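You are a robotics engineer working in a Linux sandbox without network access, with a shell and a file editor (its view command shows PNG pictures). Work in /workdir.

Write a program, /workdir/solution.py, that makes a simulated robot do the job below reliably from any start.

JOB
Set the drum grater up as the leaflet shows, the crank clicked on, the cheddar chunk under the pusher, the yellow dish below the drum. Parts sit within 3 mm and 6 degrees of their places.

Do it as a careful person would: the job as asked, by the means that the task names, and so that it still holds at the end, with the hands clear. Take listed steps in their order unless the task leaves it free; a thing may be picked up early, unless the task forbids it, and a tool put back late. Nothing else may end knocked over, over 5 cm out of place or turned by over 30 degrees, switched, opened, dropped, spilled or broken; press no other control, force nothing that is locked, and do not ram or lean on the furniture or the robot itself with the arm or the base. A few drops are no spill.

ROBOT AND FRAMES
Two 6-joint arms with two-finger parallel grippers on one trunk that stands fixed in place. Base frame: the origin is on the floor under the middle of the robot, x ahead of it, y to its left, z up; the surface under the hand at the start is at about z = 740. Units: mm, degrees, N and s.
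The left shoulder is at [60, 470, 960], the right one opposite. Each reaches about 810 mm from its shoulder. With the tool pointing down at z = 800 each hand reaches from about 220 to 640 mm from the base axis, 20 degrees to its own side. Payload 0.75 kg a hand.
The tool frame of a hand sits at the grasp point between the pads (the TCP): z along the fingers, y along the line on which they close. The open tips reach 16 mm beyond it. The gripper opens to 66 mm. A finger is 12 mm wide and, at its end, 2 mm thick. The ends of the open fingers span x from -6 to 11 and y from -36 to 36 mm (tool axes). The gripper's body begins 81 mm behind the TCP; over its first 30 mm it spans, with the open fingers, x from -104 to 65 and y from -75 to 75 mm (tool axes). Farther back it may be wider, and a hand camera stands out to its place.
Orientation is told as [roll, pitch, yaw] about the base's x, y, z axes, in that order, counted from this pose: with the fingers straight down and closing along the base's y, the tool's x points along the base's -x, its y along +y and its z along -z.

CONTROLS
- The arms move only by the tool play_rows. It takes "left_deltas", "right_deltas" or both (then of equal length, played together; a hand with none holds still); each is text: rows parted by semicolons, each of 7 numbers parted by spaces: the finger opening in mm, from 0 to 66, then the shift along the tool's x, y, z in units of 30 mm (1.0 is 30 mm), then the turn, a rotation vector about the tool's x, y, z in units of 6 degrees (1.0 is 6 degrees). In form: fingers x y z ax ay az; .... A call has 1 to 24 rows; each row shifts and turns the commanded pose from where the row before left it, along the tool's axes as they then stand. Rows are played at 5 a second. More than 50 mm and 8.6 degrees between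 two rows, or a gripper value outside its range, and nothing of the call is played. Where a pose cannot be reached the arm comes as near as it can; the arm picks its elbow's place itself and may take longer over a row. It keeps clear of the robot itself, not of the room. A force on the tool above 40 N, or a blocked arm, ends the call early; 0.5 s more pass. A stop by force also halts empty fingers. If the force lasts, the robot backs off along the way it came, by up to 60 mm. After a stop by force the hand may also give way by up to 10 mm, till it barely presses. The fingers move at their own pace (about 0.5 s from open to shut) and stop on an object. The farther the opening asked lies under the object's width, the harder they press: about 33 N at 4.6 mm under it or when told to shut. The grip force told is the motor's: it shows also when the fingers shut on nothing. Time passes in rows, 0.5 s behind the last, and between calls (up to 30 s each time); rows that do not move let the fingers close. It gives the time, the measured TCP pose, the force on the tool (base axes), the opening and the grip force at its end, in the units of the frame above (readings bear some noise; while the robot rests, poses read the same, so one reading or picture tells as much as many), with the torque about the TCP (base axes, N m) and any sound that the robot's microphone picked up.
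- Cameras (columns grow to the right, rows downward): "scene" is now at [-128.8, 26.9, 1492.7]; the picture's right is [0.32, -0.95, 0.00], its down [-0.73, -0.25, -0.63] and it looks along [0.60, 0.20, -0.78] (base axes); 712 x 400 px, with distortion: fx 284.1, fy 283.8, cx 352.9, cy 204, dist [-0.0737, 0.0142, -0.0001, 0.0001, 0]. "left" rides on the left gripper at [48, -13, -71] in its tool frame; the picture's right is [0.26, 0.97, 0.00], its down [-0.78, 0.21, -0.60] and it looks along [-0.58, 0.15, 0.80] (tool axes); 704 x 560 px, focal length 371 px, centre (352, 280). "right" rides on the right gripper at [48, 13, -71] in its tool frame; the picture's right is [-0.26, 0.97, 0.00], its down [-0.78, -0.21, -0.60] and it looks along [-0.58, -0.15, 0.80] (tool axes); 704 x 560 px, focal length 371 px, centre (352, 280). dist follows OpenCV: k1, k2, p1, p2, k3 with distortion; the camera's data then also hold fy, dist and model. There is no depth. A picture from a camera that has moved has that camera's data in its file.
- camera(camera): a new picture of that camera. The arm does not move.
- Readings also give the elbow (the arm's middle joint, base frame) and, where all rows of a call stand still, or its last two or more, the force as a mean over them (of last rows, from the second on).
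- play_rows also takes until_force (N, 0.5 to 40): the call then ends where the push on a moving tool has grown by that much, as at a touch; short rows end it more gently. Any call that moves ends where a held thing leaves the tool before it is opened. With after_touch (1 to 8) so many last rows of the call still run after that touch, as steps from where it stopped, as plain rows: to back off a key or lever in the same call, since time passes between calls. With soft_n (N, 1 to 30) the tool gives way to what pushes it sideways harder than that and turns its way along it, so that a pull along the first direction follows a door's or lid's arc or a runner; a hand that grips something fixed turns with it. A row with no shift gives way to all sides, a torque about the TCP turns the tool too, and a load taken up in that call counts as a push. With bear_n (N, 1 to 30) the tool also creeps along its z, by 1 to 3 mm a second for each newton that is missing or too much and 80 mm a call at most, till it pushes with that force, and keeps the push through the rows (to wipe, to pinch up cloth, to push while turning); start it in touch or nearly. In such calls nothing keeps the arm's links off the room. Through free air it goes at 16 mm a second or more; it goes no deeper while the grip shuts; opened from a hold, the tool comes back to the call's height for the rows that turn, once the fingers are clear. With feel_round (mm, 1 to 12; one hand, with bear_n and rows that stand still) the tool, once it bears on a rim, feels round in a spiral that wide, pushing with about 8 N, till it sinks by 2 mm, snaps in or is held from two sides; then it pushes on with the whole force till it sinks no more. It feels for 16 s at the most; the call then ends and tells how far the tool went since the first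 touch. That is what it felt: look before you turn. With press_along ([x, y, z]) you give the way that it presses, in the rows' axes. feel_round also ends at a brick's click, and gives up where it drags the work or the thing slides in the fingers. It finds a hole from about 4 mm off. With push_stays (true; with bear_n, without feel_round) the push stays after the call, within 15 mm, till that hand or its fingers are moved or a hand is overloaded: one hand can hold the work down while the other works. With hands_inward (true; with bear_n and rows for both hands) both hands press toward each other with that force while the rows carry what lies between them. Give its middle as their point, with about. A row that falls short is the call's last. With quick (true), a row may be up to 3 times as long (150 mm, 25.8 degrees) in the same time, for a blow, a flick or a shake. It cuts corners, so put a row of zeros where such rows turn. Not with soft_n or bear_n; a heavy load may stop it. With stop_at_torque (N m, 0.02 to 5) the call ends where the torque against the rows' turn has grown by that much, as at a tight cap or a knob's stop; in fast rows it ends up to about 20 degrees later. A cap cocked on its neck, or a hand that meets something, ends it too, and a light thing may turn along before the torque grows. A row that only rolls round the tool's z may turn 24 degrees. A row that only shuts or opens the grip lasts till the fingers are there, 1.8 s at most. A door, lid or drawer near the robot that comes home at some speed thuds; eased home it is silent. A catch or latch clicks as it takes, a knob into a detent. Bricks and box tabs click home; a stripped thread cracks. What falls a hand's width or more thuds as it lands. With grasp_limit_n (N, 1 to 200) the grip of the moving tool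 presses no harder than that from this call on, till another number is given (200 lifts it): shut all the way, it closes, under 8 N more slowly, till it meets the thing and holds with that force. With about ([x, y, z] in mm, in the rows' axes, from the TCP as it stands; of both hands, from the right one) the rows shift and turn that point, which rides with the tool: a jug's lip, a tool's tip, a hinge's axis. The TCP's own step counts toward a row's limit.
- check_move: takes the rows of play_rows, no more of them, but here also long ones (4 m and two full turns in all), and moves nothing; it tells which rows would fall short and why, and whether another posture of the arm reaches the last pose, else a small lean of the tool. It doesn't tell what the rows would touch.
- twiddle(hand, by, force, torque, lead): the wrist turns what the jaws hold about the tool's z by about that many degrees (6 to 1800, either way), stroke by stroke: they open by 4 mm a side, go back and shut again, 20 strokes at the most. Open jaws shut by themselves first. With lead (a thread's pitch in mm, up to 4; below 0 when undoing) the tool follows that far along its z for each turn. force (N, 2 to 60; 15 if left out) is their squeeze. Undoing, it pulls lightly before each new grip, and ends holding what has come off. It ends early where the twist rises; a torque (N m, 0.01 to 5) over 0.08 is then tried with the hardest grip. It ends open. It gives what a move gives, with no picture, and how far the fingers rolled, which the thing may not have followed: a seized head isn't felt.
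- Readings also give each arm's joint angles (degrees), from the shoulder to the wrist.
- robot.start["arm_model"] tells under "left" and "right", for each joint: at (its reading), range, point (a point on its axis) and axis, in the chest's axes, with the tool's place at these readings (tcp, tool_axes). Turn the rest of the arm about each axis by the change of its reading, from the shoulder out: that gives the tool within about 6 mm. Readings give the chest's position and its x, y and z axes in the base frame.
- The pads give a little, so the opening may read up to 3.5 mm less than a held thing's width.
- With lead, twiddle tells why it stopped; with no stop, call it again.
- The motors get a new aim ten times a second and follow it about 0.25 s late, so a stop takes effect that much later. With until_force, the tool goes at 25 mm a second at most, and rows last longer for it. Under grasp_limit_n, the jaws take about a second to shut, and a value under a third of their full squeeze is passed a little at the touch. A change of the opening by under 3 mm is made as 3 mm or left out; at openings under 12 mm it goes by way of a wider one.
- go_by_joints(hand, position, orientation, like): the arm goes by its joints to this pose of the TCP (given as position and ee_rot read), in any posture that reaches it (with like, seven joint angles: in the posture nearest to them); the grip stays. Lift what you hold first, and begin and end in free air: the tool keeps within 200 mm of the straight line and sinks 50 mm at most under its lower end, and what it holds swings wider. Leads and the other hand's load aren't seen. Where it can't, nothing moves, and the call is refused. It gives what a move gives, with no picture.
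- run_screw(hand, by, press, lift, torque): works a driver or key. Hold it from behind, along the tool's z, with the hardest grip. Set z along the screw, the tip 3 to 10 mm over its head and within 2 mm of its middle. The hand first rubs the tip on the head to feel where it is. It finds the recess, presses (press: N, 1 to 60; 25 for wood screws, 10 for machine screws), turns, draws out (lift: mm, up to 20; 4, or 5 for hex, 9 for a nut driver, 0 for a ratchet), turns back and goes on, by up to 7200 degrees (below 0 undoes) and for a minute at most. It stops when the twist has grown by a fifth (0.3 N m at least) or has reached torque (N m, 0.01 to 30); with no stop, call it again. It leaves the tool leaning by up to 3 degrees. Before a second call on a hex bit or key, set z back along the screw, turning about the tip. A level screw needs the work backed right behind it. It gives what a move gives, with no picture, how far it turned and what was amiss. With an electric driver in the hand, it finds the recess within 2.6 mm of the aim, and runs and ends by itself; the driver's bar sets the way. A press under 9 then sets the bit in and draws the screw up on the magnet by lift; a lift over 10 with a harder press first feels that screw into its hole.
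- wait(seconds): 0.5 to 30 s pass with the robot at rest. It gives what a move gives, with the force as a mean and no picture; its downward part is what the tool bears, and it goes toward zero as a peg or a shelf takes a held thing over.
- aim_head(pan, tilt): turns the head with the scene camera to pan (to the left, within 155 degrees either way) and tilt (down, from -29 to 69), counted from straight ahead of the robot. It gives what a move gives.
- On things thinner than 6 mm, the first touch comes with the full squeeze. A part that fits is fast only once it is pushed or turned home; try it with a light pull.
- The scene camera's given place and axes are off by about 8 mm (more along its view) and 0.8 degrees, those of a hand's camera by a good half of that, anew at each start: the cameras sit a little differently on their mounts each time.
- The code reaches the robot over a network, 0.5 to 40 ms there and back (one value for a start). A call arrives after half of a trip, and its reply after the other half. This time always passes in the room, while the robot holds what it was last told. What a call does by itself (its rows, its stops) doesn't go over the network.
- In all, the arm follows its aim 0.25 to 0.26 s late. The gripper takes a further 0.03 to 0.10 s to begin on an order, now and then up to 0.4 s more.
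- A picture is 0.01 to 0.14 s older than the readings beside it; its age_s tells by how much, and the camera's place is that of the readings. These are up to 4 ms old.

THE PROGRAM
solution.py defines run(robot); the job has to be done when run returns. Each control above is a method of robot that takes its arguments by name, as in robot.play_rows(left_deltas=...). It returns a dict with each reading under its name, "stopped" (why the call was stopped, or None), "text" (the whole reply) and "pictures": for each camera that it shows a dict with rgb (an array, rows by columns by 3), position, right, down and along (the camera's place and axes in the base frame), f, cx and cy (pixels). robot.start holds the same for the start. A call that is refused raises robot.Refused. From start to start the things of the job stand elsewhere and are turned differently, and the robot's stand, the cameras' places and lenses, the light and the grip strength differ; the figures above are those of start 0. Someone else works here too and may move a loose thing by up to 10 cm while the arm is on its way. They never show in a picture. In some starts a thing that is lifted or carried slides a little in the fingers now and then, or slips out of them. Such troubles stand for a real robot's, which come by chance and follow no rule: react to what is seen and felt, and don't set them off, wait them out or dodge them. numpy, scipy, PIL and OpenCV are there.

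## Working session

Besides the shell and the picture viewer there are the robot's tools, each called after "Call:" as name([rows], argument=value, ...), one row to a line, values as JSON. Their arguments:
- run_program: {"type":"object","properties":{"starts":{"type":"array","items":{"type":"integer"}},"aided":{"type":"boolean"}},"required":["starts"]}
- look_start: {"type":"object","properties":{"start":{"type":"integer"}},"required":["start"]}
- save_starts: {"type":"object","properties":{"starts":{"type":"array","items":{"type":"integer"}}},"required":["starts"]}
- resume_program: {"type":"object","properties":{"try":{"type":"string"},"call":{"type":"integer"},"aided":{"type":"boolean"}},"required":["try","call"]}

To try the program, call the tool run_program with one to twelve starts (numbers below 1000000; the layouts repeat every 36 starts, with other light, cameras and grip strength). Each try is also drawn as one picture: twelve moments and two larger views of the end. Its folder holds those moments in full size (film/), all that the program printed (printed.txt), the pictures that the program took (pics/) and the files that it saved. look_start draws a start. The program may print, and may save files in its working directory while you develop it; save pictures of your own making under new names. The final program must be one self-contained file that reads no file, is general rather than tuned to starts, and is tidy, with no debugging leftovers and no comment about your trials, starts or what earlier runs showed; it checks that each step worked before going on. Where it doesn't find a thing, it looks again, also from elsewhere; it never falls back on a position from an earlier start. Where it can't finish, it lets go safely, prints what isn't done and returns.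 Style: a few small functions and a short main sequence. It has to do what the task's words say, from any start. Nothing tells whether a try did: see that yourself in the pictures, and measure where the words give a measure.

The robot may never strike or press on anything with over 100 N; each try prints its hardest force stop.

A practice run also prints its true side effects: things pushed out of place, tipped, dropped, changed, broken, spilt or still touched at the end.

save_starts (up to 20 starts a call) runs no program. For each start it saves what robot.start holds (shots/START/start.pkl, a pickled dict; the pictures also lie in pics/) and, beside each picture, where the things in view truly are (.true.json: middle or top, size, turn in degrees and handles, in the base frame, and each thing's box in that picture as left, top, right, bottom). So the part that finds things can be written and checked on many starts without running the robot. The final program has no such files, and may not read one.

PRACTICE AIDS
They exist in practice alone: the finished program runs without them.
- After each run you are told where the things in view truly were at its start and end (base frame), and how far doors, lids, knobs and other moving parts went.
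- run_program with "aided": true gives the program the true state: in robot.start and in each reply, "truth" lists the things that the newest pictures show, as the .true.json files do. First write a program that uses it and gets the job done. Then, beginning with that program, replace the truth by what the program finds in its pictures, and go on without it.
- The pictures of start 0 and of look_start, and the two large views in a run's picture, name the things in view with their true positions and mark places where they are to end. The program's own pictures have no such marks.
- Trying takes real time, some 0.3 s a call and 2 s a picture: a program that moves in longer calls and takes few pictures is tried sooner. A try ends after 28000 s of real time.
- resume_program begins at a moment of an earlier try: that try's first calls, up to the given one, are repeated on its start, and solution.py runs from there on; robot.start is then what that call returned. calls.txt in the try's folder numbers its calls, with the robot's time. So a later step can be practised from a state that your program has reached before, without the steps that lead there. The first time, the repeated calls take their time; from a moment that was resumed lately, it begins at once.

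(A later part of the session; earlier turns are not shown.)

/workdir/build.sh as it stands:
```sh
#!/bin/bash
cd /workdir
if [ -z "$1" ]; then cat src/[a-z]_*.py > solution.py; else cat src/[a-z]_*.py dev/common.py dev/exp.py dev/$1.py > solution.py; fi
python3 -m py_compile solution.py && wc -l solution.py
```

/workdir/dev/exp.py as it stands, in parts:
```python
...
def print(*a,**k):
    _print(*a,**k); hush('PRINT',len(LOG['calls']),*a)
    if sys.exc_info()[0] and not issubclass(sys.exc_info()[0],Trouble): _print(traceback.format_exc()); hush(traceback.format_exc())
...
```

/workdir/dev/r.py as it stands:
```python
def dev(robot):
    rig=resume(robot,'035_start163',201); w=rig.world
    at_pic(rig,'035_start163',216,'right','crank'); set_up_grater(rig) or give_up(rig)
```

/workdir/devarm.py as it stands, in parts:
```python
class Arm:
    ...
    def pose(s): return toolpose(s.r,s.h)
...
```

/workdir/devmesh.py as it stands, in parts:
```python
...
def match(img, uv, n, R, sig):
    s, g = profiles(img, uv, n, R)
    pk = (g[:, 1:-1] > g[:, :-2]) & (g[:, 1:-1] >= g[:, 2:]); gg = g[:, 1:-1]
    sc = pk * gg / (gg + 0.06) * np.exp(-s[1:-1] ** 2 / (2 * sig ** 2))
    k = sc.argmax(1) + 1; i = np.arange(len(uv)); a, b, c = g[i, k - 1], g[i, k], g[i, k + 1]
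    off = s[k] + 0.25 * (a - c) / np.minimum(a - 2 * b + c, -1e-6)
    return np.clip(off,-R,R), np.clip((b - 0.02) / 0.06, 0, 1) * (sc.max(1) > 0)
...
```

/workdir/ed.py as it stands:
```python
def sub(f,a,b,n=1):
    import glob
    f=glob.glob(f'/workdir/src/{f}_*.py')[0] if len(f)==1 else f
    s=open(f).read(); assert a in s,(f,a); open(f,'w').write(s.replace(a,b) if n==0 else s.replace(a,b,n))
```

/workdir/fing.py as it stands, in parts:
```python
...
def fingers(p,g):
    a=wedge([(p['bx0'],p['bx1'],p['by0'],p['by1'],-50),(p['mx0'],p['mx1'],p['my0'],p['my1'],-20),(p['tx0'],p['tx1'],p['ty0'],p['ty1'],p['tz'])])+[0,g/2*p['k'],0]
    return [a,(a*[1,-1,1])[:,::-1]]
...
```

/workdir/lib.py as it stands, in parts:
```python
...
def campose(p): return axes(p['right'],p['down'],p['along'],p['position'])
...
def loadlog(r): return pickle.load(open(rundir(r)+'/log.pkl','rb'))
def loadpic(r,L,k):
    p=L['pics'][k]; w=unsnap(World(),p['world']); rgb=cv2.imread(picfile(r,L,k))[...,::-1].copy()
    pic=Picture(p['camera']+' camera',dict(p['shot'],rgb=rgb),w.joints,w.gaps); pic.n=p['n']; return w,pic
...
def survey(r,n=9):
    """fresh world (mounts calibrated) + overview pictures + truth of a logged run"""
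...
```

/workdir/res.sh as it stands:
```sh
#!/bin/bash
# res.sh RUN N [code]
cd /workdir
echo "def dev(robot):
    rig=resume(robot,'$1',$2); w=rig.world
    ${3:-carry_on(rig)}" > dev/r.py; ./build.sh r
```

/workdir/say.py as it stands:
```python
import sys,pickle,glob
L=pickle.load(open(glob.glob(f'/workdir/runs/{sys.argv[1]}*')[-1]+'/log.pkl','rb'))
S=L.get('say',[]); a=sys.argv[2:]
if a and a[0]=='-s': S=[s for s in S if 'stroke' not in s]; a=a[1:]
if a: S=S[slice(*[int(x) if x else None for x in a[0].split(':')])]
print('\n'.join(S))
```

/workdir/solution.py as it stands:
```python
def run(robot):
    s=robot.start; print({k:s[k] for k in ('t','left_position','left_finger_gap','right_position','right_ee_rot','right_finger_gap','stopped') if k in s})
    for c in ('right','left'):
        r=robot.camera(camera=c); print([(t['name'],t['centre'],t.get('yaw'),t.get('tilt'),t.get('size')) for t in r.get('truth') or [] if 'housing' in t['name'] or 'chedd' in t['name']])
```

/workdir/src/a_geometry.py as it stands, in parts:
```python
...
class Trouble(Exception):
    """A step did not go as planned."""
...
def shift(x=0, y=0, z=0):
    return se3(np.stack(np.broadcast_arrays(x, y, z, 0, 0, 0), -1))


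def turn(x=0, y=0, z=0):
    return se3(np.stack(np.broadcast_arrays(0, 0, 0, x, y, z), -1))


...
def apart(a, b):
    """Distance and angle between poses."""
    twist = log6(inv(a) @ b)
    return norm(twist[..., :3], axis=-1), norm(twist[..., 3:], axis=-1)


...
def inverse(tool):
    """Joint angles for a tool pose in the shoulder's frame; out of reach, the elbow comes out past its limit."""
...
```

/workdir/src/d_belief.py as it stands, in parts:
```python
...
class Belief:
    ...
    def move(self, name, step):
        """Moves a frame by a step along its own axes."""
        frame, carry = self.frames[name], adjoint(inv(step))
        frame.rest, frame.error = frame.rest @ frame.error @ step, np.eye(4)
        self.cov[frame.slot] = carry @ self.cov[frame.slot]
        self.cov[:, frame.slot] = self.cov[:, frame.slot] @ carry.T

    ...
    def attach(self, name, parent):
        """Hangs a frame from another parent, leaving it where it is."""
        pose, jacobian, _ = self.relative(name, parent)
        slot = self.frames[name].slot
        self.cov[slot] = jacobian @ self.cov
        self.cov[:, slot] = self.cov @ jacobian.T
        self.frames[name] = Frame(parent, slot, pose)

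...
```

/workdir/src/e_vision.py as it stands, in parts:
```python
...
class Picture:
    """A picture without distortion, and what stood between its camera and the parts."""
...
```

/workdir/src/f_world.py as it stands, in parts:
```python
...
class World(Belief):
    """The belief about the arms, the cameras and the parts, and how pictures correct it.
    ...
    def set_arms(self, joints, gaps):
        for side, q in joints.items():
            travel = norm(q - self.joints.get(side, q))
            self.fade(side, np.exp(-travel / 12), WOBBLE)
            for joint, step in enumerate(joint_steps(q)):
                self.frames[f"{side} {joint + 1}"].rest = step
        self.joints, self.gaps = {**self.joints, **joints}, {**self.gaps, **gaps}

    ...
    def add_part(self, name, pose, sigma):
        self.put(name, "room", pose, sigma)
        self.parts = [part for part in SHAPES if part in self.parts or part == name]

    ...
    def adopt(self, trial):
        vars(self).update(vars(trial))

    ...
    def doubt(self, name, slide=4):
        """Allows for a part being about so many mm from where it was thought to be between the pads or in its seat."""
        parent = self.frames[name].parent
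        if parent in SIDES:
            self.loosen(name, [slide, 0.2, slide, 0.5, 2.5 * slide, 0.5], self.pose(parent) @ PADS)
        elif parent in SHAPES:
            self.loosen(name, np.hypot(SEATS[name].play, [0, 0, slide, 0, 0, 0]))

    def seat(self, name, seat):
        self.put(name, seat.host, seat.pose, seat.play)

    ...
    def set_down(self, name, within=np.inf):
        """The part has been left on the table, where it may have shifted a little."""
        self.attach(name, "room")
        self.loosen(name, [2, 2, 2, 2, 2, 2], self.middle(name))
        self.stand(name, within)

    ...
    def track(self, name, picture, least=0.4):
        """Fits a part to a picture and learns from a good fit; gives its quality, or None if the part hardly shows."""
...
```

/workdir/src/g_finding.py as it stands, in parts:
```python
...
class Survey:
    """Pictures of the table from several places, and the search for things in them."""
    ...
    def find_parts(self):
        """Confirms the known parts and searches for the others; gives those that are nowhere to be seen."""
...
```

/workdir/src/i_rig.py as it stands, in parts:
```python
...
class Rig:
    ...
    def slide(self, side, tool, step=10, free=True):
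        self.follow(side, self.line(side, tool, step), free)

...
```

```bash
cd /workdir && cat dev/common.py dev/exp.py dev/main.py lib.py; python3 say.py 041_start169 | grep -v ^parts | grep -n -i chedd | cut -c1-150 | head -40
```

```text
# ===== DEV =====
import pickle, time, traceback, sys
np.set_printoptions(precision=2,suppress=True,linewidth=200)
NAMES={'grater base':'base','grater housing':'housing','shredding drum':'drum','grater column':'column','cheddar chunk':'cheddar','food pusher':'pusher','feed chute':'chute','yellow dish':'dish','grater crank':'crank'}
def truthpose(t):
    n=NAMES[t['name']]; c=np.array(t['centre'])
    if n=='crank': return shift(*c)@turn(z=t['yaw'])@turn(x=t['tilt'])@shift(-33.5,0,-23)
    return shift(c[0],c[1],740)@turn(z=t['yaw'])
LOG=dict(calls=[],pics=[],tracks=[],marks=[],truth={})
def snap(w): return dict({k:(v.copy() if hasattr(v,'copy') else v) for k,v in w.__dict__.items() if k not in('frames','fixtures','margins')},margins=w.margins,frames={n:(f.parent,f.slot,f.rest.copy(),f.error.copy()) for n,f in w.frames.items()})
def unsnap(w,s):
    w.__dict__.update({k:(v.copy() if hasattr(v,'copy') else v) for k,v in s.items()}); w.frames={n:Frame(*f) for n,f in s['frames'].items()}; return w
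class Spy:
    def __init__(s,robot): s.r=robot; s.start=robot.start; s.Refused=robot.Refused; s.n=0; s.note(robot.start)
    def note(s,r):
        for t in r.get('truth') or []: LOG['truth'][t['name']]=t
    def __getattr__(s,name):
        def call(**kw):
            s.n+=1; r=getattr(s.r,name)(**kw); s.note(r)
            LOG['calls'].append((s.n,name,kw,{k:v for k,v in r.items() if k!='pictures'}))
            if r.get('pictures'): s.shot={c:{k:v for k,v in p.items() if k!='rgb'} for c,p in r['pictures'].items()}
            return r
        return call
_picture=Rig.picture
def picture(self,camera,shot=None):
    p=_picture(self,camera,shot); p.n=self.robot.n if shot is None else 0
    LOG['pics'].append(dict(n=p.n,camera=camera,shot=self.robot.shot[camera] if shot is None else {k:v for k,v in shot.items() if k!='rgb'},world=snap(self.world))); p.k=len(LOG['pics'])-1
    return p
Rig.picture=picture
_track=World.track
def track(self,name,pic,*a,**k):
    q=_track(self,name,pic,*a,**k); LOG['tracks'].append((pic.k,name,q,self.pose(name,pic.camera))); return q
World.track=track
def mark(rig,label):
    LOG['marks'].append(dict(label=label,n=rig.robot.n,world=snap(rig.world),fixtures=rig.world.fixtures.astype(np.float32),arms={h:dict(a.__dict__) for h,a in rig.arms.items()},grasps={h:vars(g) for h,g in rig.grasps.items()},clicked=rig.clicked))
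    hush(f"[{rig.robot.n} t={rig.reply['t']:.0f}] == {label}")
def restore(rig,run,label):
    import glob
    m=[m for m in pickle.load(open(glob.glob(f'/workdir/runs/{run}*')[-1]+'/log.pkl','rb'))['marks'] if m['label']==label or m['n']==label][-1]
    unsnap(rig.world,m['world']); rig.world.fixtures=m['fixtures'].astype(float); rig.grasps={h:Grasp(**g) for h,g in m['grasps'].items()}; rig.clicked=m['clicked']
    for h in SIDES: rig.arms[h].__dict__.update(m['arms'][h])
    rig.robot.n=m['n']
main_run=run
def run(robot):
    spy=Spy(robot); t=time.process_time()
    try: dev(spy)
    except Exception: traceback.print_exc(file=sys.stdout)
    finally: LOG['cpu']=time.process_time()-t; pickle.dump(LOG,open('log.pkl','wb'))
def resume(robot,run,label):
    rig=Rig(robot); restore(rig,run,label); return rig
def f1(a): return ' '.join(f'{x:.1f}' for x in np.ravel(a))
def trace(owner,name,after):
    f=owner[name] if isinstance(owner,dict) else getattr(owner,name)
    def g(*a,**k):
        r=f(*a,**k); after(r,*a,**k); return r
    if isinstance(owner,dict): owner[name]=g
    else: setattr(owner,name,g)
def hush(*a): LOG.setdefault('say',[]).append(' '.join(map(str,a)))
_print=print
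def print(*a,**k):
    _print(*a,**k); hush('PRINT',len(LOG['calls']),*a)
    if sys.exc_info()[0] and not issubclass(sys.exc_info()[0],Trouble): _print(traceback.format_exc()); hush(traceback.format_exc())
say=print
G=globals()
def tiltof(M): return int(np.degrees(np.arccos(np.clip(-M[2,2],-1,1))))
def planned(T,w,n,*a,**k): hush('plan',n,T.side,T.index,'tilt',tiltof(w.pose(n)@T.grasp.pose),tiltof(T.pose@T.grasp.pose),'w',T.grasp.width,'sk',T.grasp.skew,'at',f1(T.grasp.pose[:3,3]),'to',T.pose[:3,3].round())
for n in ('plan_transfer','plan_aside'): trace(G,n,planned)
trace(G,'plan_guide',lambda T,w,n,*a,**k: hush('guide',n,T.side,T.index,'tilt',tiltof(T.pose@T.grasp.pose),'sk',T.grasp.skew))
def held(r,rig,h,**k):
    n=rig.world.held_by(h); hush(f' [{rig.robot.n}] hold',n,r,f'{rig.world.gaps[h]:.1f} q{LOG["tracks"][-1][2] or 0:.2f}',f1(log6(inv(PADS)@rig.world.pose(n,h)@rig.grasps[h].pose@PADS)))
trace(G,'check_hold',held)
def seatoff(f): return f1(log6(inv(f.seat.pose)@f.rig.world.pose(f.name,f.seat.host)))
trace(Fitting,'stroke',lambda r,f,end,force: hush(f'  [{f.rig.robot.n}] stroke {end:.1f} F{force}:',seatoff(f),'|',f1(f.rig.reply[f.side+'_force'])))
trace(Fitting,'line_up',lambda r,f: hush(f' [{f.rig.robot.n}] lined',seatoff(f),'sd',f1(np.sqrt(np.diag(f.rig.world.relative(f.name,f.seat.host)[2])))))
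trace(Fitting,'draw_out',lambda r,f: hush(f' [{f.rig.robot.n}] DRAWN OUT',f.name))
def seated(r,rig,n,h): hush(f' [{rig.robot.n}] seated',n,f1(log6(inv(rig.world.nearest_seat(n).pose)@rig.world.pose(n,SEATS[n].host)))); mark(rig,n)
trace(G,'check_seat',seated)
trace(G,'survey',lambda r,rig: (hush('parts',{n:(rig.world.frames[n].parent[:3],*rig.world.pose(n)[:3,3].round().astype(int).tolist()) for n in rig.world.parts}),mark(rig,'survey')))
trace(G,'put_down',lambda r,rig,*a: mark(rig,'down'))
trace(G,'fetch',lambda r,rig,n,*a: mark(rig,'fetched '+n))
trace(G,'drag',lambda r,rig,way: (hush('dragged',f1(log6(inv(way[-1])@rig.world.pose('base')))),mark(rig,'dragged')))
trace(G,'turn_drum',lambda r,rig,a: (hush('turned by',round(a,1),'now',round(crank_angle(rig.world),1)),mark(rig,'turned')))
trace(G,'hang_crank',lambda r,rig: (hush('hangs',round(crank_angle(rig.world),1)),mark(rig,'crank')))
trace(G,'haul',lambda r,rig,h,way: hush(f' [{rig.robot.n}] hauled',f1(log6(inv(way[-1])@rig.world.pose('base')))))
trace(World,'read_turn',lambda r,w,n,p: hush('  turn',n,f'lead {r:.0f}'))
_play=Rig.play
def play(self,rows,**o):
    try: _play(self,rows,**o)
    finally:
        extra=[l for l in self.reply['text'].split('\n') if 'stops so far' not in l and not l.startswith(('t:','left_','right_','chest','head','left joints','right joints'))]
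        if extra or self.reply['stopped']: hush(f'[{self.robot.n}] TEXT',self.reply['stopped'],'|'.join(extra)[:300])
Rig.play=play
def carry_on(rig):
    try: empty_hands(rig); assemble(rig)
    except Trouble as e: print('first:',e)
    if not set_up_grater(rig): give_up(rig)
trace(G,'lay_down',lambda r,rig,*a: mark(rig,'laid'))
def at_pic(rig,run,n,side,name):
    import glob
    L=pickle.load(open(glob.glob(f'/workdir/runs/{run}*')[-1]+'/log.pkl','rb')); p=[p for p in L['pics'] if p['n']==n][0]
    unsnap(rig.world,p['world']); rig.robot.n=n-1; w=rig.world; g=grasps_of(name)
    rig.grasps={side:g[apart(w.pose(side,name),g.pose)[0].argmin()]}
    for h in SIDES: rig.arms[h].rest_at(w.joints[h])
    rig.arms[side].opening=0; rig.robot.n=n-1
def dev(robot): main_run(robot)
import glob,time,pickle,json,sys,os
for _f in sorted(glob.glob('/workdir/src/[a-y]_*.py')): exec(compile(open(_f).read(),_f,'exec'))
np.set_printoptions(precision=2,suppress=True,linewidth=200)
NAMES={'grater base':'base','grater housing':'housing','shredding drum':'drum','grater column':'column','cheddar chunk':'cheddar','food pusher':'pusher','feed chute':'chute','yellow dish':'dish','grater crank':'crank'}
def truthpose(t):
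    n=NAMES[t['name']]; c=np.array(t['centre'])
    if n=='crank': return shift(*c)@turn(z=t['yaw'])@turn(x=t['tilt'])@shift(-33.5,0,-23)
    return shift(c[0],c[1],740)@turn(z=t['yaw'])
def rtool(r,h):
    M=shift(*r[h+'_position']); M[:3,:3]=Rotation.from_euler('xyz',r[h+'_ee_rot'],degrees=True).as_matrix()@np.diag([-1.,1,-1]); return M
def rq(r): return {h:inverse(inv(SHOULDERS[h])@rtool(r,h)) for h in SIDES},{h:r[h+'_finger_gap'] for h in SIDES}
def campose(p): return axes(p['right'],p['down'],p['along'],p['position'])
def draw(world,pic,names=None,sc=1,rot=False):
    im=cv2.resize(pic.rgb[...,::-1].copy(),None,fx=sc,fy=sc,interpolation=cv2.INTER_CUBIC)
    for n in names or world.parts:
        v=world.pose(n,pic.camera); p,d=world.edges_in(pic,n,v,250)
        for u in pic.project(placed(v,p)): cv2.circle(im,tuple(np.round(((u+.5)*sc-.5)*16).astype(int)),12,(255,0,255),-1,cv2.LINE_AA,4)
    return im[::-1,::-1].copy() if rot else im
def layout(s):
    th={}
    for c in ('scene','left','right'):
        for t in json.load(open(f'/workdir/shots/{s}/pics/000_{c}.true.json'))['things']: th[t['name']]=t
    return th
def unsnap(w,s):
    w.__dict__.update({k:(v.copy() if hasattr(v,'copy') else v) for k,v in s.items()}); w.frames={n:Frame(*f) for n,f in s['frames'].items()}; return w
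def rundir(r): return glob.glob(f'/workdir/runs/{r}*')[-1] if '/' not in r else r
def loadlog(r): return pickle.load(open(rundir(r)+'/log.pkl','rb'))
def loadpic(r,L,k):
    p=L['pics'][k]; w=unsnap(World(),p['world']); rgb=cv2.imread(picfile(r,L,k))[...,::-1].copy()
    pic=Picture(p['camera']+' camera',dict(p['shot'],rgb=rgb),w.joints,w.gaps); pic.n=p['n']; return w,pic
def sheet(ims,cols,out='/workdir/v/a.png'):
    H=max(i.shape[0] for i in ims);W=max(i.shape[1] for i in ims);rows=-(-len(ims)//cols); o=np.zeros((H*rows,W*cols,3),np.uint8)
    for k,i in enumerate(ims): o[k//cols*H:k//cols*H+i.shape[0],k%cols*W:k%cols*W+i.shape[1]]=i
    cv2.imwrite(out,o)
def picfile(r,L,k):
    p=L['pics'][k]
    if p['n']==0: return f"{rundir(r)}/pics/000_{p['camera']}.png"
    F=sorted([f for f in glob.glob(rundir(r)+'/pics/*.png') if not f.split('/')[-1].startswith('000')],key=lambda f:int(f.split('/')[-1].split('_')[0]))
    return F[k-len(L['pics'])]
def survey(r,n=9):
    """fresh world (mounts calibrated) + overview pictures + truth of a logged run"""
    L=loadlog(r); w=World(); pics=[]
    for k in range(n):
        p=L['pics'][k]; s=p['world']; rgb=cv2.imread(picfile(r,L,k))[...,::-1].copy(); w.set_arms(s['joints'],s['gaps'])
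        pic=Picture(p['camera']+' camera',dict(p['shot'],rgb=rgb),w.joints,w.gaps); pic.n=p['n']
        if p['camera']=='scene': w.frames['scene camera'].rest=campose(p['shot'])
        if p['n']==0: w.calibrate_mount(p['camera'],pic)
        else: pics.append(pic)
    return w,pics,layout(int(rundir(r).split('start')[-1])%36),L
SURVEYS=['010_start36','010_start37','010_start38','011_start51','011_start54','011_start59']
def calibrated(r):
    w,pics,th,L=survey(r)
    for n,t in th.items():
        if n in NAMES: w.add_part(NAMES[n],truthpose(t),[1]*6); w.stand(NAMES[n])
    for p in pics:
        w.set_arms(p.joints,p.gaps)
        for n in w.parts: w.track(n,p)
    return w,pics,th,L
95:plan cheddar right 0 tilt 30 30 w 38 sk 0 at -0.0 -6.1 37.6 to [520. -30. 894.]
96: [325] hold cheddar True 37.7 q0.96 -0.5 0.2 -0.1 -0.2 -0.5 0.3
97: [329] hold cheddar True 37.7 q0.83 0.1 0.2 -0.2 -0.3 -0.6 0.2
98:[329 t=756] == fetched cheddar
104: [346] hold cheddar True 37.7 q0.80 -0.6 -0.0 0.4 0.1 -2.1 0.2
105: [350] seated cheddar 0.4 1.8 -0.9 2.8 0.0 -0.1
106:[350 t=794] == cheddar
```

```bash
cd /workdir && cat > t.py <<'E'
from lib import *
r='041_start169'; L=loadlog(r)
def twin(w,name='cheddar'):
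    t=deepcopy(w); t.move(name,shift(z=21)@turn(y=90)@shift(z=-21)); return t
for k,p in enumerate(L['pics']):
    if not any(t[0]==k and t[1]=='cheddar' and t[2] for t in L['tracks']): continue
    w,pic=loadpic(r,L,k)
    if 'cheddar' not in w.parts: continue
    par=w.frames['cheddar'].parent
    if par=='housing': continue
    out=[]
    for t in (deepcopy(w),twin(w)):
        if par=='room': t.set_down('cheddar')
        else: t.doubt('cheddar',4)
        out.append(t.track('cheddar',pic))
    print(p['n'],p['camera'],par,round(norm(w.pose('cheddar',pic.camera)[:3,3])),[None if q is None else round(q,2) for q in out])
# survey
w,pics,th,L=survey(r)
S=Survey(w,pics,20); print(S.find_parts()); w=S.world
print(w.pose('cheddar'))
for t in (deepcopy(w),twin(w)):
    t.set_down('cheddar'); print(S.track(t,'cheddar'))
E
OMP_NUM_THREADS=1 python3 t.py; cat src/d_*.py; ls runs/045_start169/pics runs/046_start169/pics
```

```text
89 left room 401 [np.float32(0.81), np.float32(0.5)]
93 scene room 862 [np.float32(0.63), np.float32(0.67)]
95 left room 443 [np.float32(0.73), np.float32(0.48)]
97 left room 417 [np.float32(0.6), np.float32(0.58)]
105 right room 539 [np.float32(0.67), np.float32(0.48)]
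108 right room 423 [np.float32(0.53), np.float32(0.47)]
147 right room 310 [np.float32(0.69), np.float32(0.68)]
152 right room 313 [np.float32(0.84), np.float32(0.73)]
214 left room 342 [np.float32(0.86), np.float32(0.76)]
314 right room 420 [np.float32(0.65), np.float32(0.56)]
317 right room 172 [np.float32(0.76), np.float32(0.58)]
319 right room 146 [np.float32(0.86), np.float32(0.49)]
325 right right 126 [np.float32(0.95), np.float32(0.83)]
329 right right 125 [np.float32(0.82), np.float32(0.79)]
332 left right 203 [np.float32(0.59), np.float32(0.61)]
336 left right 212 [np.float32(0.76), np.float32(0.55)]
337 right right 128 [np.float32(0.91), np.float32(0.77)]
346 right right 127 [np.float32(0.81), np.float32(0.72)]
['cheddar']
# --------------------------------------------------------------------------------------------------------------- belief

@dataclass
class Frame:
    parent: str
    slot: slice
    rest: np.ndarray
    error: np.ndarray = field(default_factory=lambda: np.eye(4))


class Belief:
    """A tree of frames that hang from the room, with one covariance over the errors of all of them."""

    def __init__(self):
        self.frames, self.cov = {}, np.zeros((0, 0))

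    def put(self, name, parent, pose, sigma):
        """Sets a frame afresh, independent of all others."""
        if name in self.frames:
            slot = self.frames[name].slot
        else:
            slot = slice(len(self.cov), len(self.cov) + 6)
            self.cov = np.pad(self.cov, (0, 6))
        self.frames[name] = Frame(parent, slot, pose)
        self.cov[slot], self.cov[:, slot] = 0, 0
        self.loosen(name, sigma)

    def loosen(self, name, sigma, axes_of=None):
        """Adds uncertainty to a frame, along its own axes or those of the pose axes_of."""
        slot = self.frames[name].slot
        carry = np.eye(6) if axes_of is None else adjoint(inv(self.pose(name)) @ axes_of)
        self.cov[slot, slot] += carry @ np.diag(np.square(sigma)) @ carry.T

    def fade(self, name, keep, sigma):
        """Forgets part of a frame's error."""
        frame = self.frames[name]
        frame.error = se3(keep * log6(frame.error))
        self.cov[frame.slot] *= keep
        self.cov[:, frame.slot] *= keep
        self.loosen(name, np.multiply(sigma, np.sqrt(1 - keep ** 2)))

    def move(self, name, step):
        """Moves a frame by a step along its own axes."""
        frame, carry = self.frames[name], adjoint(inv(step))
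        frame.rest, frame.error = frame.rest @ frame.error @ step, np.eye(4)
        self.cov[frame.slot] = carry @ self.cov[frame.slot]
        self.cov[:, frame.slot] = self.cov[:, frame.slot] @ carry.T

    def chain(self, name):
        """A frame's pose in the room, and how its twist depends on the errors."""
        pose, jacobian = np.eye(4), np.zeros((6, len(self.cov)))
        while name != "room":
            frame = self.frames[name]
            jacobian[:, frame.slot] = adjoint(inv(pose))
            pose, name = frame.rest @ frame.error @ pose, frame.parent
        return pose, jacobian

    def pose(self, name, seen_from="room"):
        if seen_from != "room":
            return inv(self.pose(seen_from)) @ self.pose(name)
        frame = self.frames.get(name)
        return np.eye(4) if name == "room" else self.pose(frame.parent) @ frame.rest @ frame.error

    def relative(self, name, seen_from):
        """Pose of one frame in another, with its jacobian and covariance."""
        (pose, jacobian), (origin, origin_jacobian) = self.chain(name), self.chain(seen_from)
        jacobian = jacobian - adjoint(inv(pose) @ origin) @ origin_jacobian
        return inv(origin) @ pose, jacobian, jacobian @ self.cov @ jacobian.T

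    def attach(self, name, parent):
        """Hangs a frame from another parent, leaving it where it is."""
        pose, jacobian, _ = self.relative(name, parent)
        slot = self.frames[name].slot
        self.cov[slot] = jacobian @ self.cov
        self.cov[:, slot] = self.cov @ jacobian.T
        self.frames[name] = Frame(parent, slot, pose)

    def fuse(self, jacobian, before, twist, after):
        """Takes in that a relative pose, with covariance before, is off by twist, with covariance after."""
        gain = solve(before, jacobian @ self.cov).T
        self.cov -= gain @ (before - after) @ gain.T
        self.cov = (self.cov + self.cov.T) / 2
        for frame, step in zip(self.frames.values(), se3((gain @ twist).reshape(-1, 6))):
            frame.error = frame.error @ step

    def hold_to(self, name, seen_from, pose, sigma, axes_of=None):
        """Takes in that a frame lies at this pose in another, to within sigma along its axes or those of axes_of."""
        now, jacobian, cov = self.relative(name, seen_from)
        carry = np.eye(6) if axes_of is None else adjoint(inv(self.pose(name)) @ axes_of)
        before = cov + carry @ np.diag(np.square(sigma)) @ carry.T
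        self.fuse(jacobian, before, log6(inv(now) @ pose), 0 * before)


runs/045_start169/pics:
383_left.json
383_left.png
384_right.json
384_right.png
385_left.json
385_left.png

runs/046_start169/pics:
375_right.json
375_right.png
376_left.json
376_left.pngTraceback (most recent call last):
  File "/workdir/t.py", line 20, in <module>
    print(w.pose('cheddar'))
          ~~~~~~^^^^^^^^^^^
  File "/workdir/src/d_belief.py", line 62, in pose
    return np.eye(4) if name == "room" else self.pose(frame.parent) @ frame.rest @ frame.error
                                                      ^^^^^^^^^^^^
AttributeError: 'NoneType' object has no attribute 'parent'
```

```bash
cd /workdir && python3 say.py 041_start169 | cut -c1-170 | sed -n 1,40p; cat runs/046_start169/pics/376_left.json; cat > t.py <<'E'
from lib import *
Q=shift(z=21)@turn(y=90)@shift(z=-21)
for f,c,yaw,tilt in (('046_start169/pics/376_left',(285,53,803),-7,0),('045_start169/pics/385_left',(509,-34,943),-76,89),('042_start169/pics/392_left',(511,-29,921),-87,57)):
    shot=json.load(open(f'runs/{f}.json')); shot['rgb']=cv2.imread(f'runs/{f}.png')[...,::-1].copy()
    tool=campose(shot)@inv(MOUNTS['left']); w=World()
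    w.set_arms({'left':inverse(inv(SHOULDERS['left'])@tool),'right':PARK['right']},{'left':29.7,'right':66})
    pic=Picture('left camera',shot,w.joints,w.gaps)
    best=[]
    for a in np.arange(0,180,15):
      for z in (0,8,16):
        t=deepcopy(w); t.add_part('cheddar',t.pose('left')@shift(3,0,z)@turn(y=a)@shift(z=-21),[1]*6); t.attach('cheddar','left'); t.put('cheddar','left',t.pose('cheddar','left'),[1,1,1,1,1,1]); t.doubt('cheddar',4)
        q=t.track('cheddar',pic) or 0; best.append((q,a,z,t))
    best.sort(key=lambda e:-e[0]); print(f,[(round(float(e[0]),2),int(e[1]),e[2]) for e in best[:8]])
    t=best[0][3]
    for k in range(4):
        u=deepcopy(t); u.move('cheddar',Q if k%2 else np.eye(4)); u.doubt('cheddar',4); print('  ',k%2,u.track('cheddar',pic))
E
OMP_NUM_THREADS=1 python3 t.py
```

```text
parts {'base': ('roo', 517, 8, 740), 'housing': ('roo', 526, 210, 740), 'dish': ('roo', 394, 233, 740), 'drum': ('roo', 312, -78, 740), 'crank': ('roo', 426, -226, 752), 
[48 t=170] == survey
plan column right 0 tilt 29 30 w 30 sk 0 at -0.0 -4.6 59.0 to [521. -32. 756.]
 [57] hold column True 28.8 q0.88 -0.2 -0.1 0.6 -0.3 -0.2 -0.0
 [61] hold column True 28.8 q0.73 0.1 -0.1 0.2 -0.2 -0.2 -0.0
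[61 t=212] == fetched column
 [65] lined -2.6 1.3 32.7 0.3 0.6 0.6 sd 0.7 0.4 0.3 0.4 0.6 0.4
  [70] stroke 20.0 F0: -0.5 0.0 20.7 0.0 0.2 0.4 | 1.2 2.6 -1.3
  [71] stroke 15.7 F0: -0.8 0.5 16.2 0.0 0.1 0.3 | 4.2 6.1 -0.6
  [72] stroke 11.2 F0: 0.3 -0.3 9.7 -0.3 -0.0 0.2 | -3.2 -4.2 -2.4
  [73] stroke 4.7 F0: -0.4 0.4 3.8 -0.0 0.2 0.1 | 7.5 9.1 -1.3
  [74] stroke -1.0 F0: 0.3 0.4 0.3 -0.1 0.0 0.1 | -4.6 -5.9 -1.1
 [75] hold column True 28.8 q0.79 0.2 -0.2 0.2 0.1 -0.0 0.0
 [79] seated column 0.0 -0.0 0.2 0.1 0.1 0.1
[79 t=239] == column
PRINT 89 Looking again: cannot make out the housing.
parts {'base': ('roo', 517, 8, 740), 'housing': ('roo', 498, 301, 740), 'dish': ('roo', 394, 233, 740), 'drum': ('roo', 312, -78, 740), 'crank': ('roo', 426, -226, 752), 
[114 t=345] == survey
  turn housing lead 28
plan housing left 0 tilt 60 60 w 49.7 sk 0 at -0.0 -9.3 97.9 to [520. -32. 811.]
 [126] hold housing True 49.2 q1.00 -0.5 0.1 0.1 0.2 0.3 -0.3
 [128] hold housing True 49.2 q0.96 -0.3 0.1 -0.1 0.2 0.2 -0.2
[128 t=374] == fetched housing
 [132] lined -0.9 2.6 31.1 -0.0 0.0 0.3 sd 0.6 0.3 0.3 0.3 0.4 0.3
  [136] stroke 16.8 F0: -0.7 -1.4 11.8 -0.3 0.2 -0.2 | 0.0 -0.8 -3.2
  [137] stroke 6.8 F0: 0.2 -0.5 0.9 -0.1 0.2 -0.3 | 5.7 -10.9 -3.1
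 [138] hold housing True 49.2 q0.99 -0.2 0.1 -0.2 0.2 0.1 -0.1
 [142] seated housing 0.0 0.0 0.0 -0.1 0.0 -0.1
[142 t=392] == housing
  turn drum lead 7
  turn drum lead 12
  turn drum lead 22
plan drum left 505 tilt 44 47 w 55.6 sk 0 at 2.8 -0.0 75.1 to [482. 137. 768.]
 [164] hold drum True 54.5 q0.87 1.1 0.1 -0.5 -0.3 0.2 0.2
 [167] hold drum True 54.5 q0.75 0.8 0.0 -0.2 -0.0 0.2 -0.1
[172 t=456] == down
plan drum left 2 tilt 15 21 w 55.6 sk 0 at 8.6 2.3 -1.5 to [516.  22. 866.]
 [182] hold drum True 54.7 q0.73 0.0 0.1 0.2 -0.2 1.1 0.5
 [185] hold drum True 54.7 q0.63 0.3 0.1 0.0 -0.2 1.3 0.4
[185 t=486] == fetched drum
{"position": [280.9, 46.0, 895.2], "right": [-0.1376, 0.9894, 0.0462], "down": [0.9444, 0.117, 0.3076], "along": [0.2989, 0.086, -0.9504], "f": 370.8, "cx": 352.0, "cy": 280.0, "age_s": 0.021}046_start169/pics/376_left [(0.97, 165, 8), (0.95, 0, 16), (0.94, 0, 8), (0.91, 165, 16), (0.9, 150, 16), (0.89, 150, 8), (0.86, 150, 0), (0.83, 165, 0)]
   0 0.96650994
   1 0.6067883
   0 0.9689865
   1 0.59979
045_start169/pics/385_left [(0.99, 0, 16), (0.98, 165, 16), (0.97, 165, 8), (0.96, 150, 16), (0.95, 75, 8), (0.95, 75, 16), (0.93, 150, 8), (0.91, 135, 16)]
   0 0.9893309
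   1 0.84114134
   0 0.9846523
   1 0.81731015
042_start169/pics/392_left [(0.79, 150, 0), (0.78, 0, 0), (0.77, 135, 0), (0.76, 150, 8), (0.75, 165, 8), (0.73, 165, 0), (0.72, 0, 8), (0.7, 165, 16)]
   0 0.5761714
   1 0.5577876
   0 0.601104
   1 0.5448459
```

```bash
cd /workdir && cat > t2.py <<'E'
import glob,pickle,re,numpy as np
from collections import defaultdict
out=defaultdict(list)
for f in sorted(glob.glob('runs/*/log.pkl')):
    try: S=pickle.load(open(f,'rb')).get('say',[])
    except Exception as e: continue
    last={}; prev=''
    for l in S:
        m=re.match(r' \[(\d+)\] hold (\w+) \w+ [\d.]+ q([\d.]+) (.*)',l)
        if m:
            v=np.array(m[4].split(),float)
            if 'stroke' in prev and m[2] in last: out[m[2]].append((round(np.linalg.norm((v-last[m[2]])[3:]),1),f.split('/')[1],m[1]))
            last[m[2]]=v
        if 'TEXT' not in l: prev=l
for n,v in out.items(): print(n,len(v),[(float(a),b,c) for a,b,c in sorted(v,reverse=True)[:6]])
E
python3 t2.py
```

```text
crank 8 [(1.3, '037_start163', '292'), (0.8, '024_start47', '217'), (0.5, '024_start47', '208'), (0.4, '041_start169', '288'), (0.4, '024_start47', '201'), (0.4, '024_start47', '194')]
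cheddar 3 [(1.6, '041_start169', '346'), (1.3, '037_start163', '372'), (0.4, '026_start47', '293')]
chute 4 [(0.9, '026_start47', '329'), (0.6, '041_start169', '381'), (0.4, '037_start163', '407'), (0.1, '041_start169', '396')]
pusher 3 [(2.5, '026_start47', '365'), (0.9, '037_start163', '439'), (0.5, '041_start169', '426')]
dish 11 [(1.4, '026_start47', '397'), (1.0, '027_start47', '394'), (0.8, '026_start47', '439'), (0.8, '026_start47', '429'), (0.8, '026_start47', '419'), (0.6, '026_start47', '408')]
column 2 [(0.7, '035_start163', '52'), (0.4, '041_start169', '75')]
housing 2 [(0.1, '041_start169', '138'), (0.1, '035_start163', '87')]
drum 2 [(1.5, '035_start163', '173'), (0.9, '041_start169', '210')]
```

```bash
cd /workdir && PYTHONPATH=. python3 - <<'E'
from ed import sub
sub('k','''def check_hold(rig, side, may_swing=False):''','''def reread_cheddar(world, picture):
    """The cheddar's broad face is nearly square: sets it a quarter turn on if it clearly fits better so."""
    trials = deepcopy(world), deepcopy(world)
    trials[1].move("cheddar", shift(z=21) @ turn(y=90) @ shift(z=-21))
    for trial in trials:
        trial.doubt("cheddar")
    kept, turned_on = (trial.track("cheddar", picture) for trial in trials)
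    if kept and turned_on and turned_on > kept + 0.08:
        world.adopt(trials[1])


def check_hold(rig, side, may_swing=False):''')
sub('k','''    world.adopt(best)
    return max(''','''    world.adopt(best)
    if name == "cheddar":
        reread_cheddar(world, picture)
    return max(''')
sub('k','''grasp.width < 3 + 0.5''','''grasp.width < 5 + 0.5''')
sub('k','''        check_hold(rig, self.side)
        return self.gap()
''','''        self.check_hold()
        return self.gap()

    def check_hold(self):
        """Backs out the way it came if the part has turned far in the fingers."""
        world, outside = self.rig.world, self.tool(self.seat.depth + 22)
        before = world.pose(self.name, self.side)
        check_hold(self.rig, self.side)
        if apart(before, world.pose(self.name, self.side))[1] > 12 and not self.rig.clicked:
            self.rig.slide(self.side, outside, 3, free=False)
            raise Trouble(f"the {self.name} has turned in the fingers")
''')
E
grep -n "check_hold" src/*.py
```

```text
src/k_skills.py:108:def check_hold(rig, side, may_swing=False):
src/k_skills.py:134:    return check_hold(rig, side, may_swing=True) and not grasp.skew
src/k_skills.py:142:    return check_hold(rig, side, may_swing=True)
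src/k_skills.py:269:        self.check_hold()
src/k_skills.py:272:    def check_hold(self):
src/k_skills.py:276:        check_hold(self.rig, self.side)
src/m_steps.py:122:        check_hold(rig, side)
```

```bash
cd /workdir && sed -i 's/self.check_hold()/self.check_turn()/; s/    def check_hold(self):/    def check_turn(self):/' src/k_skills.py && python3 say.py 041_start169 | grep "==" | cut -c1-80 | tr '\n' ';'
```

```text
[48 t=170] == survey;[61 t=212] == fetched column;[79 t=239] == column;[114 t=345] == survey;[128 t=374] == fetched housing;[142 t=392] == housing;[172 t=456] == down;[185 t=486] == fetched drum;[214 t=532] == drum;[235 t=568] == down;[252 t=596] == down;[265 t=623] == fetched crank;[314 t=718] == crank;[329 t=756] == fetched cheddar;[350 t=794] == cheddar;[367 t=831] == fetched chute;[400 t=890] == chute;[412 t=914] == fetched pusher;[430 t=942] == pusher;[445 t=971] == fetched dish;[458 t=989] == dish;[484 t=1068] == survey;
```

```bash
cd /workdir && ./res.sh 041_start169 314 "w.move('cheddar',shift(z=21)@turn(y=90)@shift(z=-21)); w.set_down('cheddar'); fit(rig,'cheddar'); print(w.undone)"
```

```text
2459 solution.py
```

Call:
resume_program(try="041_start169", call=314)

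```text
start 169: the program ran to its end; ended at 820 s after 57 calls; force stops 0; side effects: none; picture: runs/047_start169/film.png
truly, at the start (base frame, mm): grater base middle [508.0, 3.0, 760.0], turned -86.0 degrees; grater column middle [291.0, -154.0, 777.0], turned 67.0 degrees; grater housing middle [518.0, 204.0, 790.0], turned -10.0 degrees; shredding drum middle [302.0, -81.0, 795.0], turned 159.0 degrees; cheddar chunk middle [286.0, 51.0, 761.0], turned -7.0 degrees; feed chute middle [387.0, 38.0, 770.0], turned 46.0 degrees; food pusher middle [341.0, -220.0, 773.0], turned 96.0 degrees; yellow dish middle [387.0, 228.0, 761.0], turned 92.0 degrees; grater crank middle [437.0, -195.0, 752.0], turned 92.0 degrees
truly, at the end (base frame, mm): grater base middle [508.0, 3.0, 760.0], turned -86.0 degrees; grater housing middle [511.0, -37.0, 861.0], turned -86.0 degrees; shredding drum middle [511.0, -37.0, 865.0], turned -176.0 degrees; cheddar chunk middle [512.0, -35.0, 914.0], turned -86.0 degrees; feed chute middle [387.0, 38.0, 770.0], turned 46.0 degrees; food pusher middle [341.0, -220.0, 773.0], turned 96.0 degrees; yellow dish middle [387.0, 228.0, 761.0], turned 92.0 degrees; grater crank middle [517.0, -101.0, 831.0], turned 6.0 degrees; leaflet middle [698.0, 100.0, 873.0], turned -94.0 degrees; cinnamon tin middle [435.0, 370.0, 748.0], turned 0.0 degrees
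truly, parts that move: yellow mailer right inner wall turns from 90 (shut) to 0 (open) degrees: 0 at the start, 0 to 0 on the way, 0 at the end; yellow mailer right wall top turns from 90 (shut) to 0 (open) degrees: 0 at the start, 0 to 0 on the way, 0 at the end; yellow mailer right outer wall turns from 90 (shut) to 0 (open) degrees: -0 at the start, -0 to -0 on the way, -0 at the end; yellow mailer right back ear turns from 90 (shut) to 0 (open) degrees: 0 at the start, 0 to 0 on the way, 0 at the end; yellow mailer right front ear turns from 90 (shut) to 0 (open) degrees: -0 at the start, -0 to -0 on the way, -0 at the end; yellow mailer right lid wing turns from 90 (shut) to 0 (open) degrees: 0 at the start, 0 to 0 on the way, 0 at the end; yellow mailer front wall turns from 90 (shut) to 0 (open) degrees: 0 at the start, 0 to 0 on the way, 0 at the end
['chute', 'pusher', 'dish']
```

```bash
cd /workdir; python3 say.py 047_start169 | cut -c1-150
```

```text
plan cheddar left 0 tilt 14 75 w 30 sk 0 at -6.0 0.0 37.7 to [520. -30. 894.]
 [324] hold cheddar False 29.7 q0.98 10.1 0.2 11.7 0.3 87.0 0.7
plan cheddar left 59 tilt 14 18 w 30 sk 0 at -17.6 -0.4 18.0 to [320. -30. 782.]
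 [326] hold cheddar True 29.7 q0.68 10.3 0.1 11.5 0.3 87.2 0.6
[331 t=752] == down
plan cheddar right 3 tilt 44 45 w 38 sk 0 at -0.0 -2.8 1.9 to [520. -30. 936.]
 [345] hold cheddar True 37.7 q0.79 0.3 0.2 0.4 0.2 -0.6 0.0
 [348] hold cheddar False 37.7 q0.73 2.4 0.1 1.8 0.4 8.4 -0.1
plan cheddar right 3 tilt 44 53 w 38 sk 0 at -0.2 -4.0 -0.5 to [520. -30. 936.]
 [350] hold cheddar False 37.7 q0.71 1.3 0.2 -2.8 0.6 -4.5 -0.2
plan cheddar right 3 tilt 53 40 w 38 sk 0 at -0.3 0.6 3.0 to [520. -30. 936.]
 [352] hold cheddar True 37.7 q0.62 1.0 0.1 -0.6 0.5 -1.2 -0.1
[352 t=793] == fetched cheddar
 [357] lined -0.5 2.6 -29.8 0.2 0.3 -1.1 sd 0.5 0.5 0.2 0.4 0.4 0.5
  [361] stroke 16.2 F0: 0.4 0.5 -15.5 -0.1 0.1 -0.0 | -3.1 -4.3 -3.3
  [362] stroke 10.5 F0: -0.3 0.3 -9.3 0.1 0.0 0.3 | -4.1 -6.8 -2.9
  [363] stroke 4.3 F0: 0.2 0.2 -3.5 -0.0 0.1 0.2 | 1.6 2.2 -1.6
  [364] stroke -1.0 F0: 1.4 1.5 0.7 -0.3 0.1 -0.2 | 2.4 4.7 -0.5
 [365] hold cheddar True 37.7 q0.92 1.3 0.4 -0.8 -0.8 -0.6 -1.0
 [371] seated cheddar -1.0 -1.0 -3.6 -9.0 -0.6 -0.4
[371 t=820] == cheddar
PRINT 57 ['chute', 'pusher', 'dish']
```

```bash
cd /workdir && PYTHONPATH=. python3 - <<'E'
from ed import sub
sub('f','''(abs(offset @ seat.out) < seat.slack[0] and''','''(offset @ seat.out < seat.slack[0] and''')
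sub('c','''slack=(4, 5))''','''slack=(4, 7))''')
sub('c','''counts as home within the slack: along that direction and in all.''','''counts as home within the slack: in that direction and in all.''')
E
./build.sh main
```

```text
2457 solution.py
```

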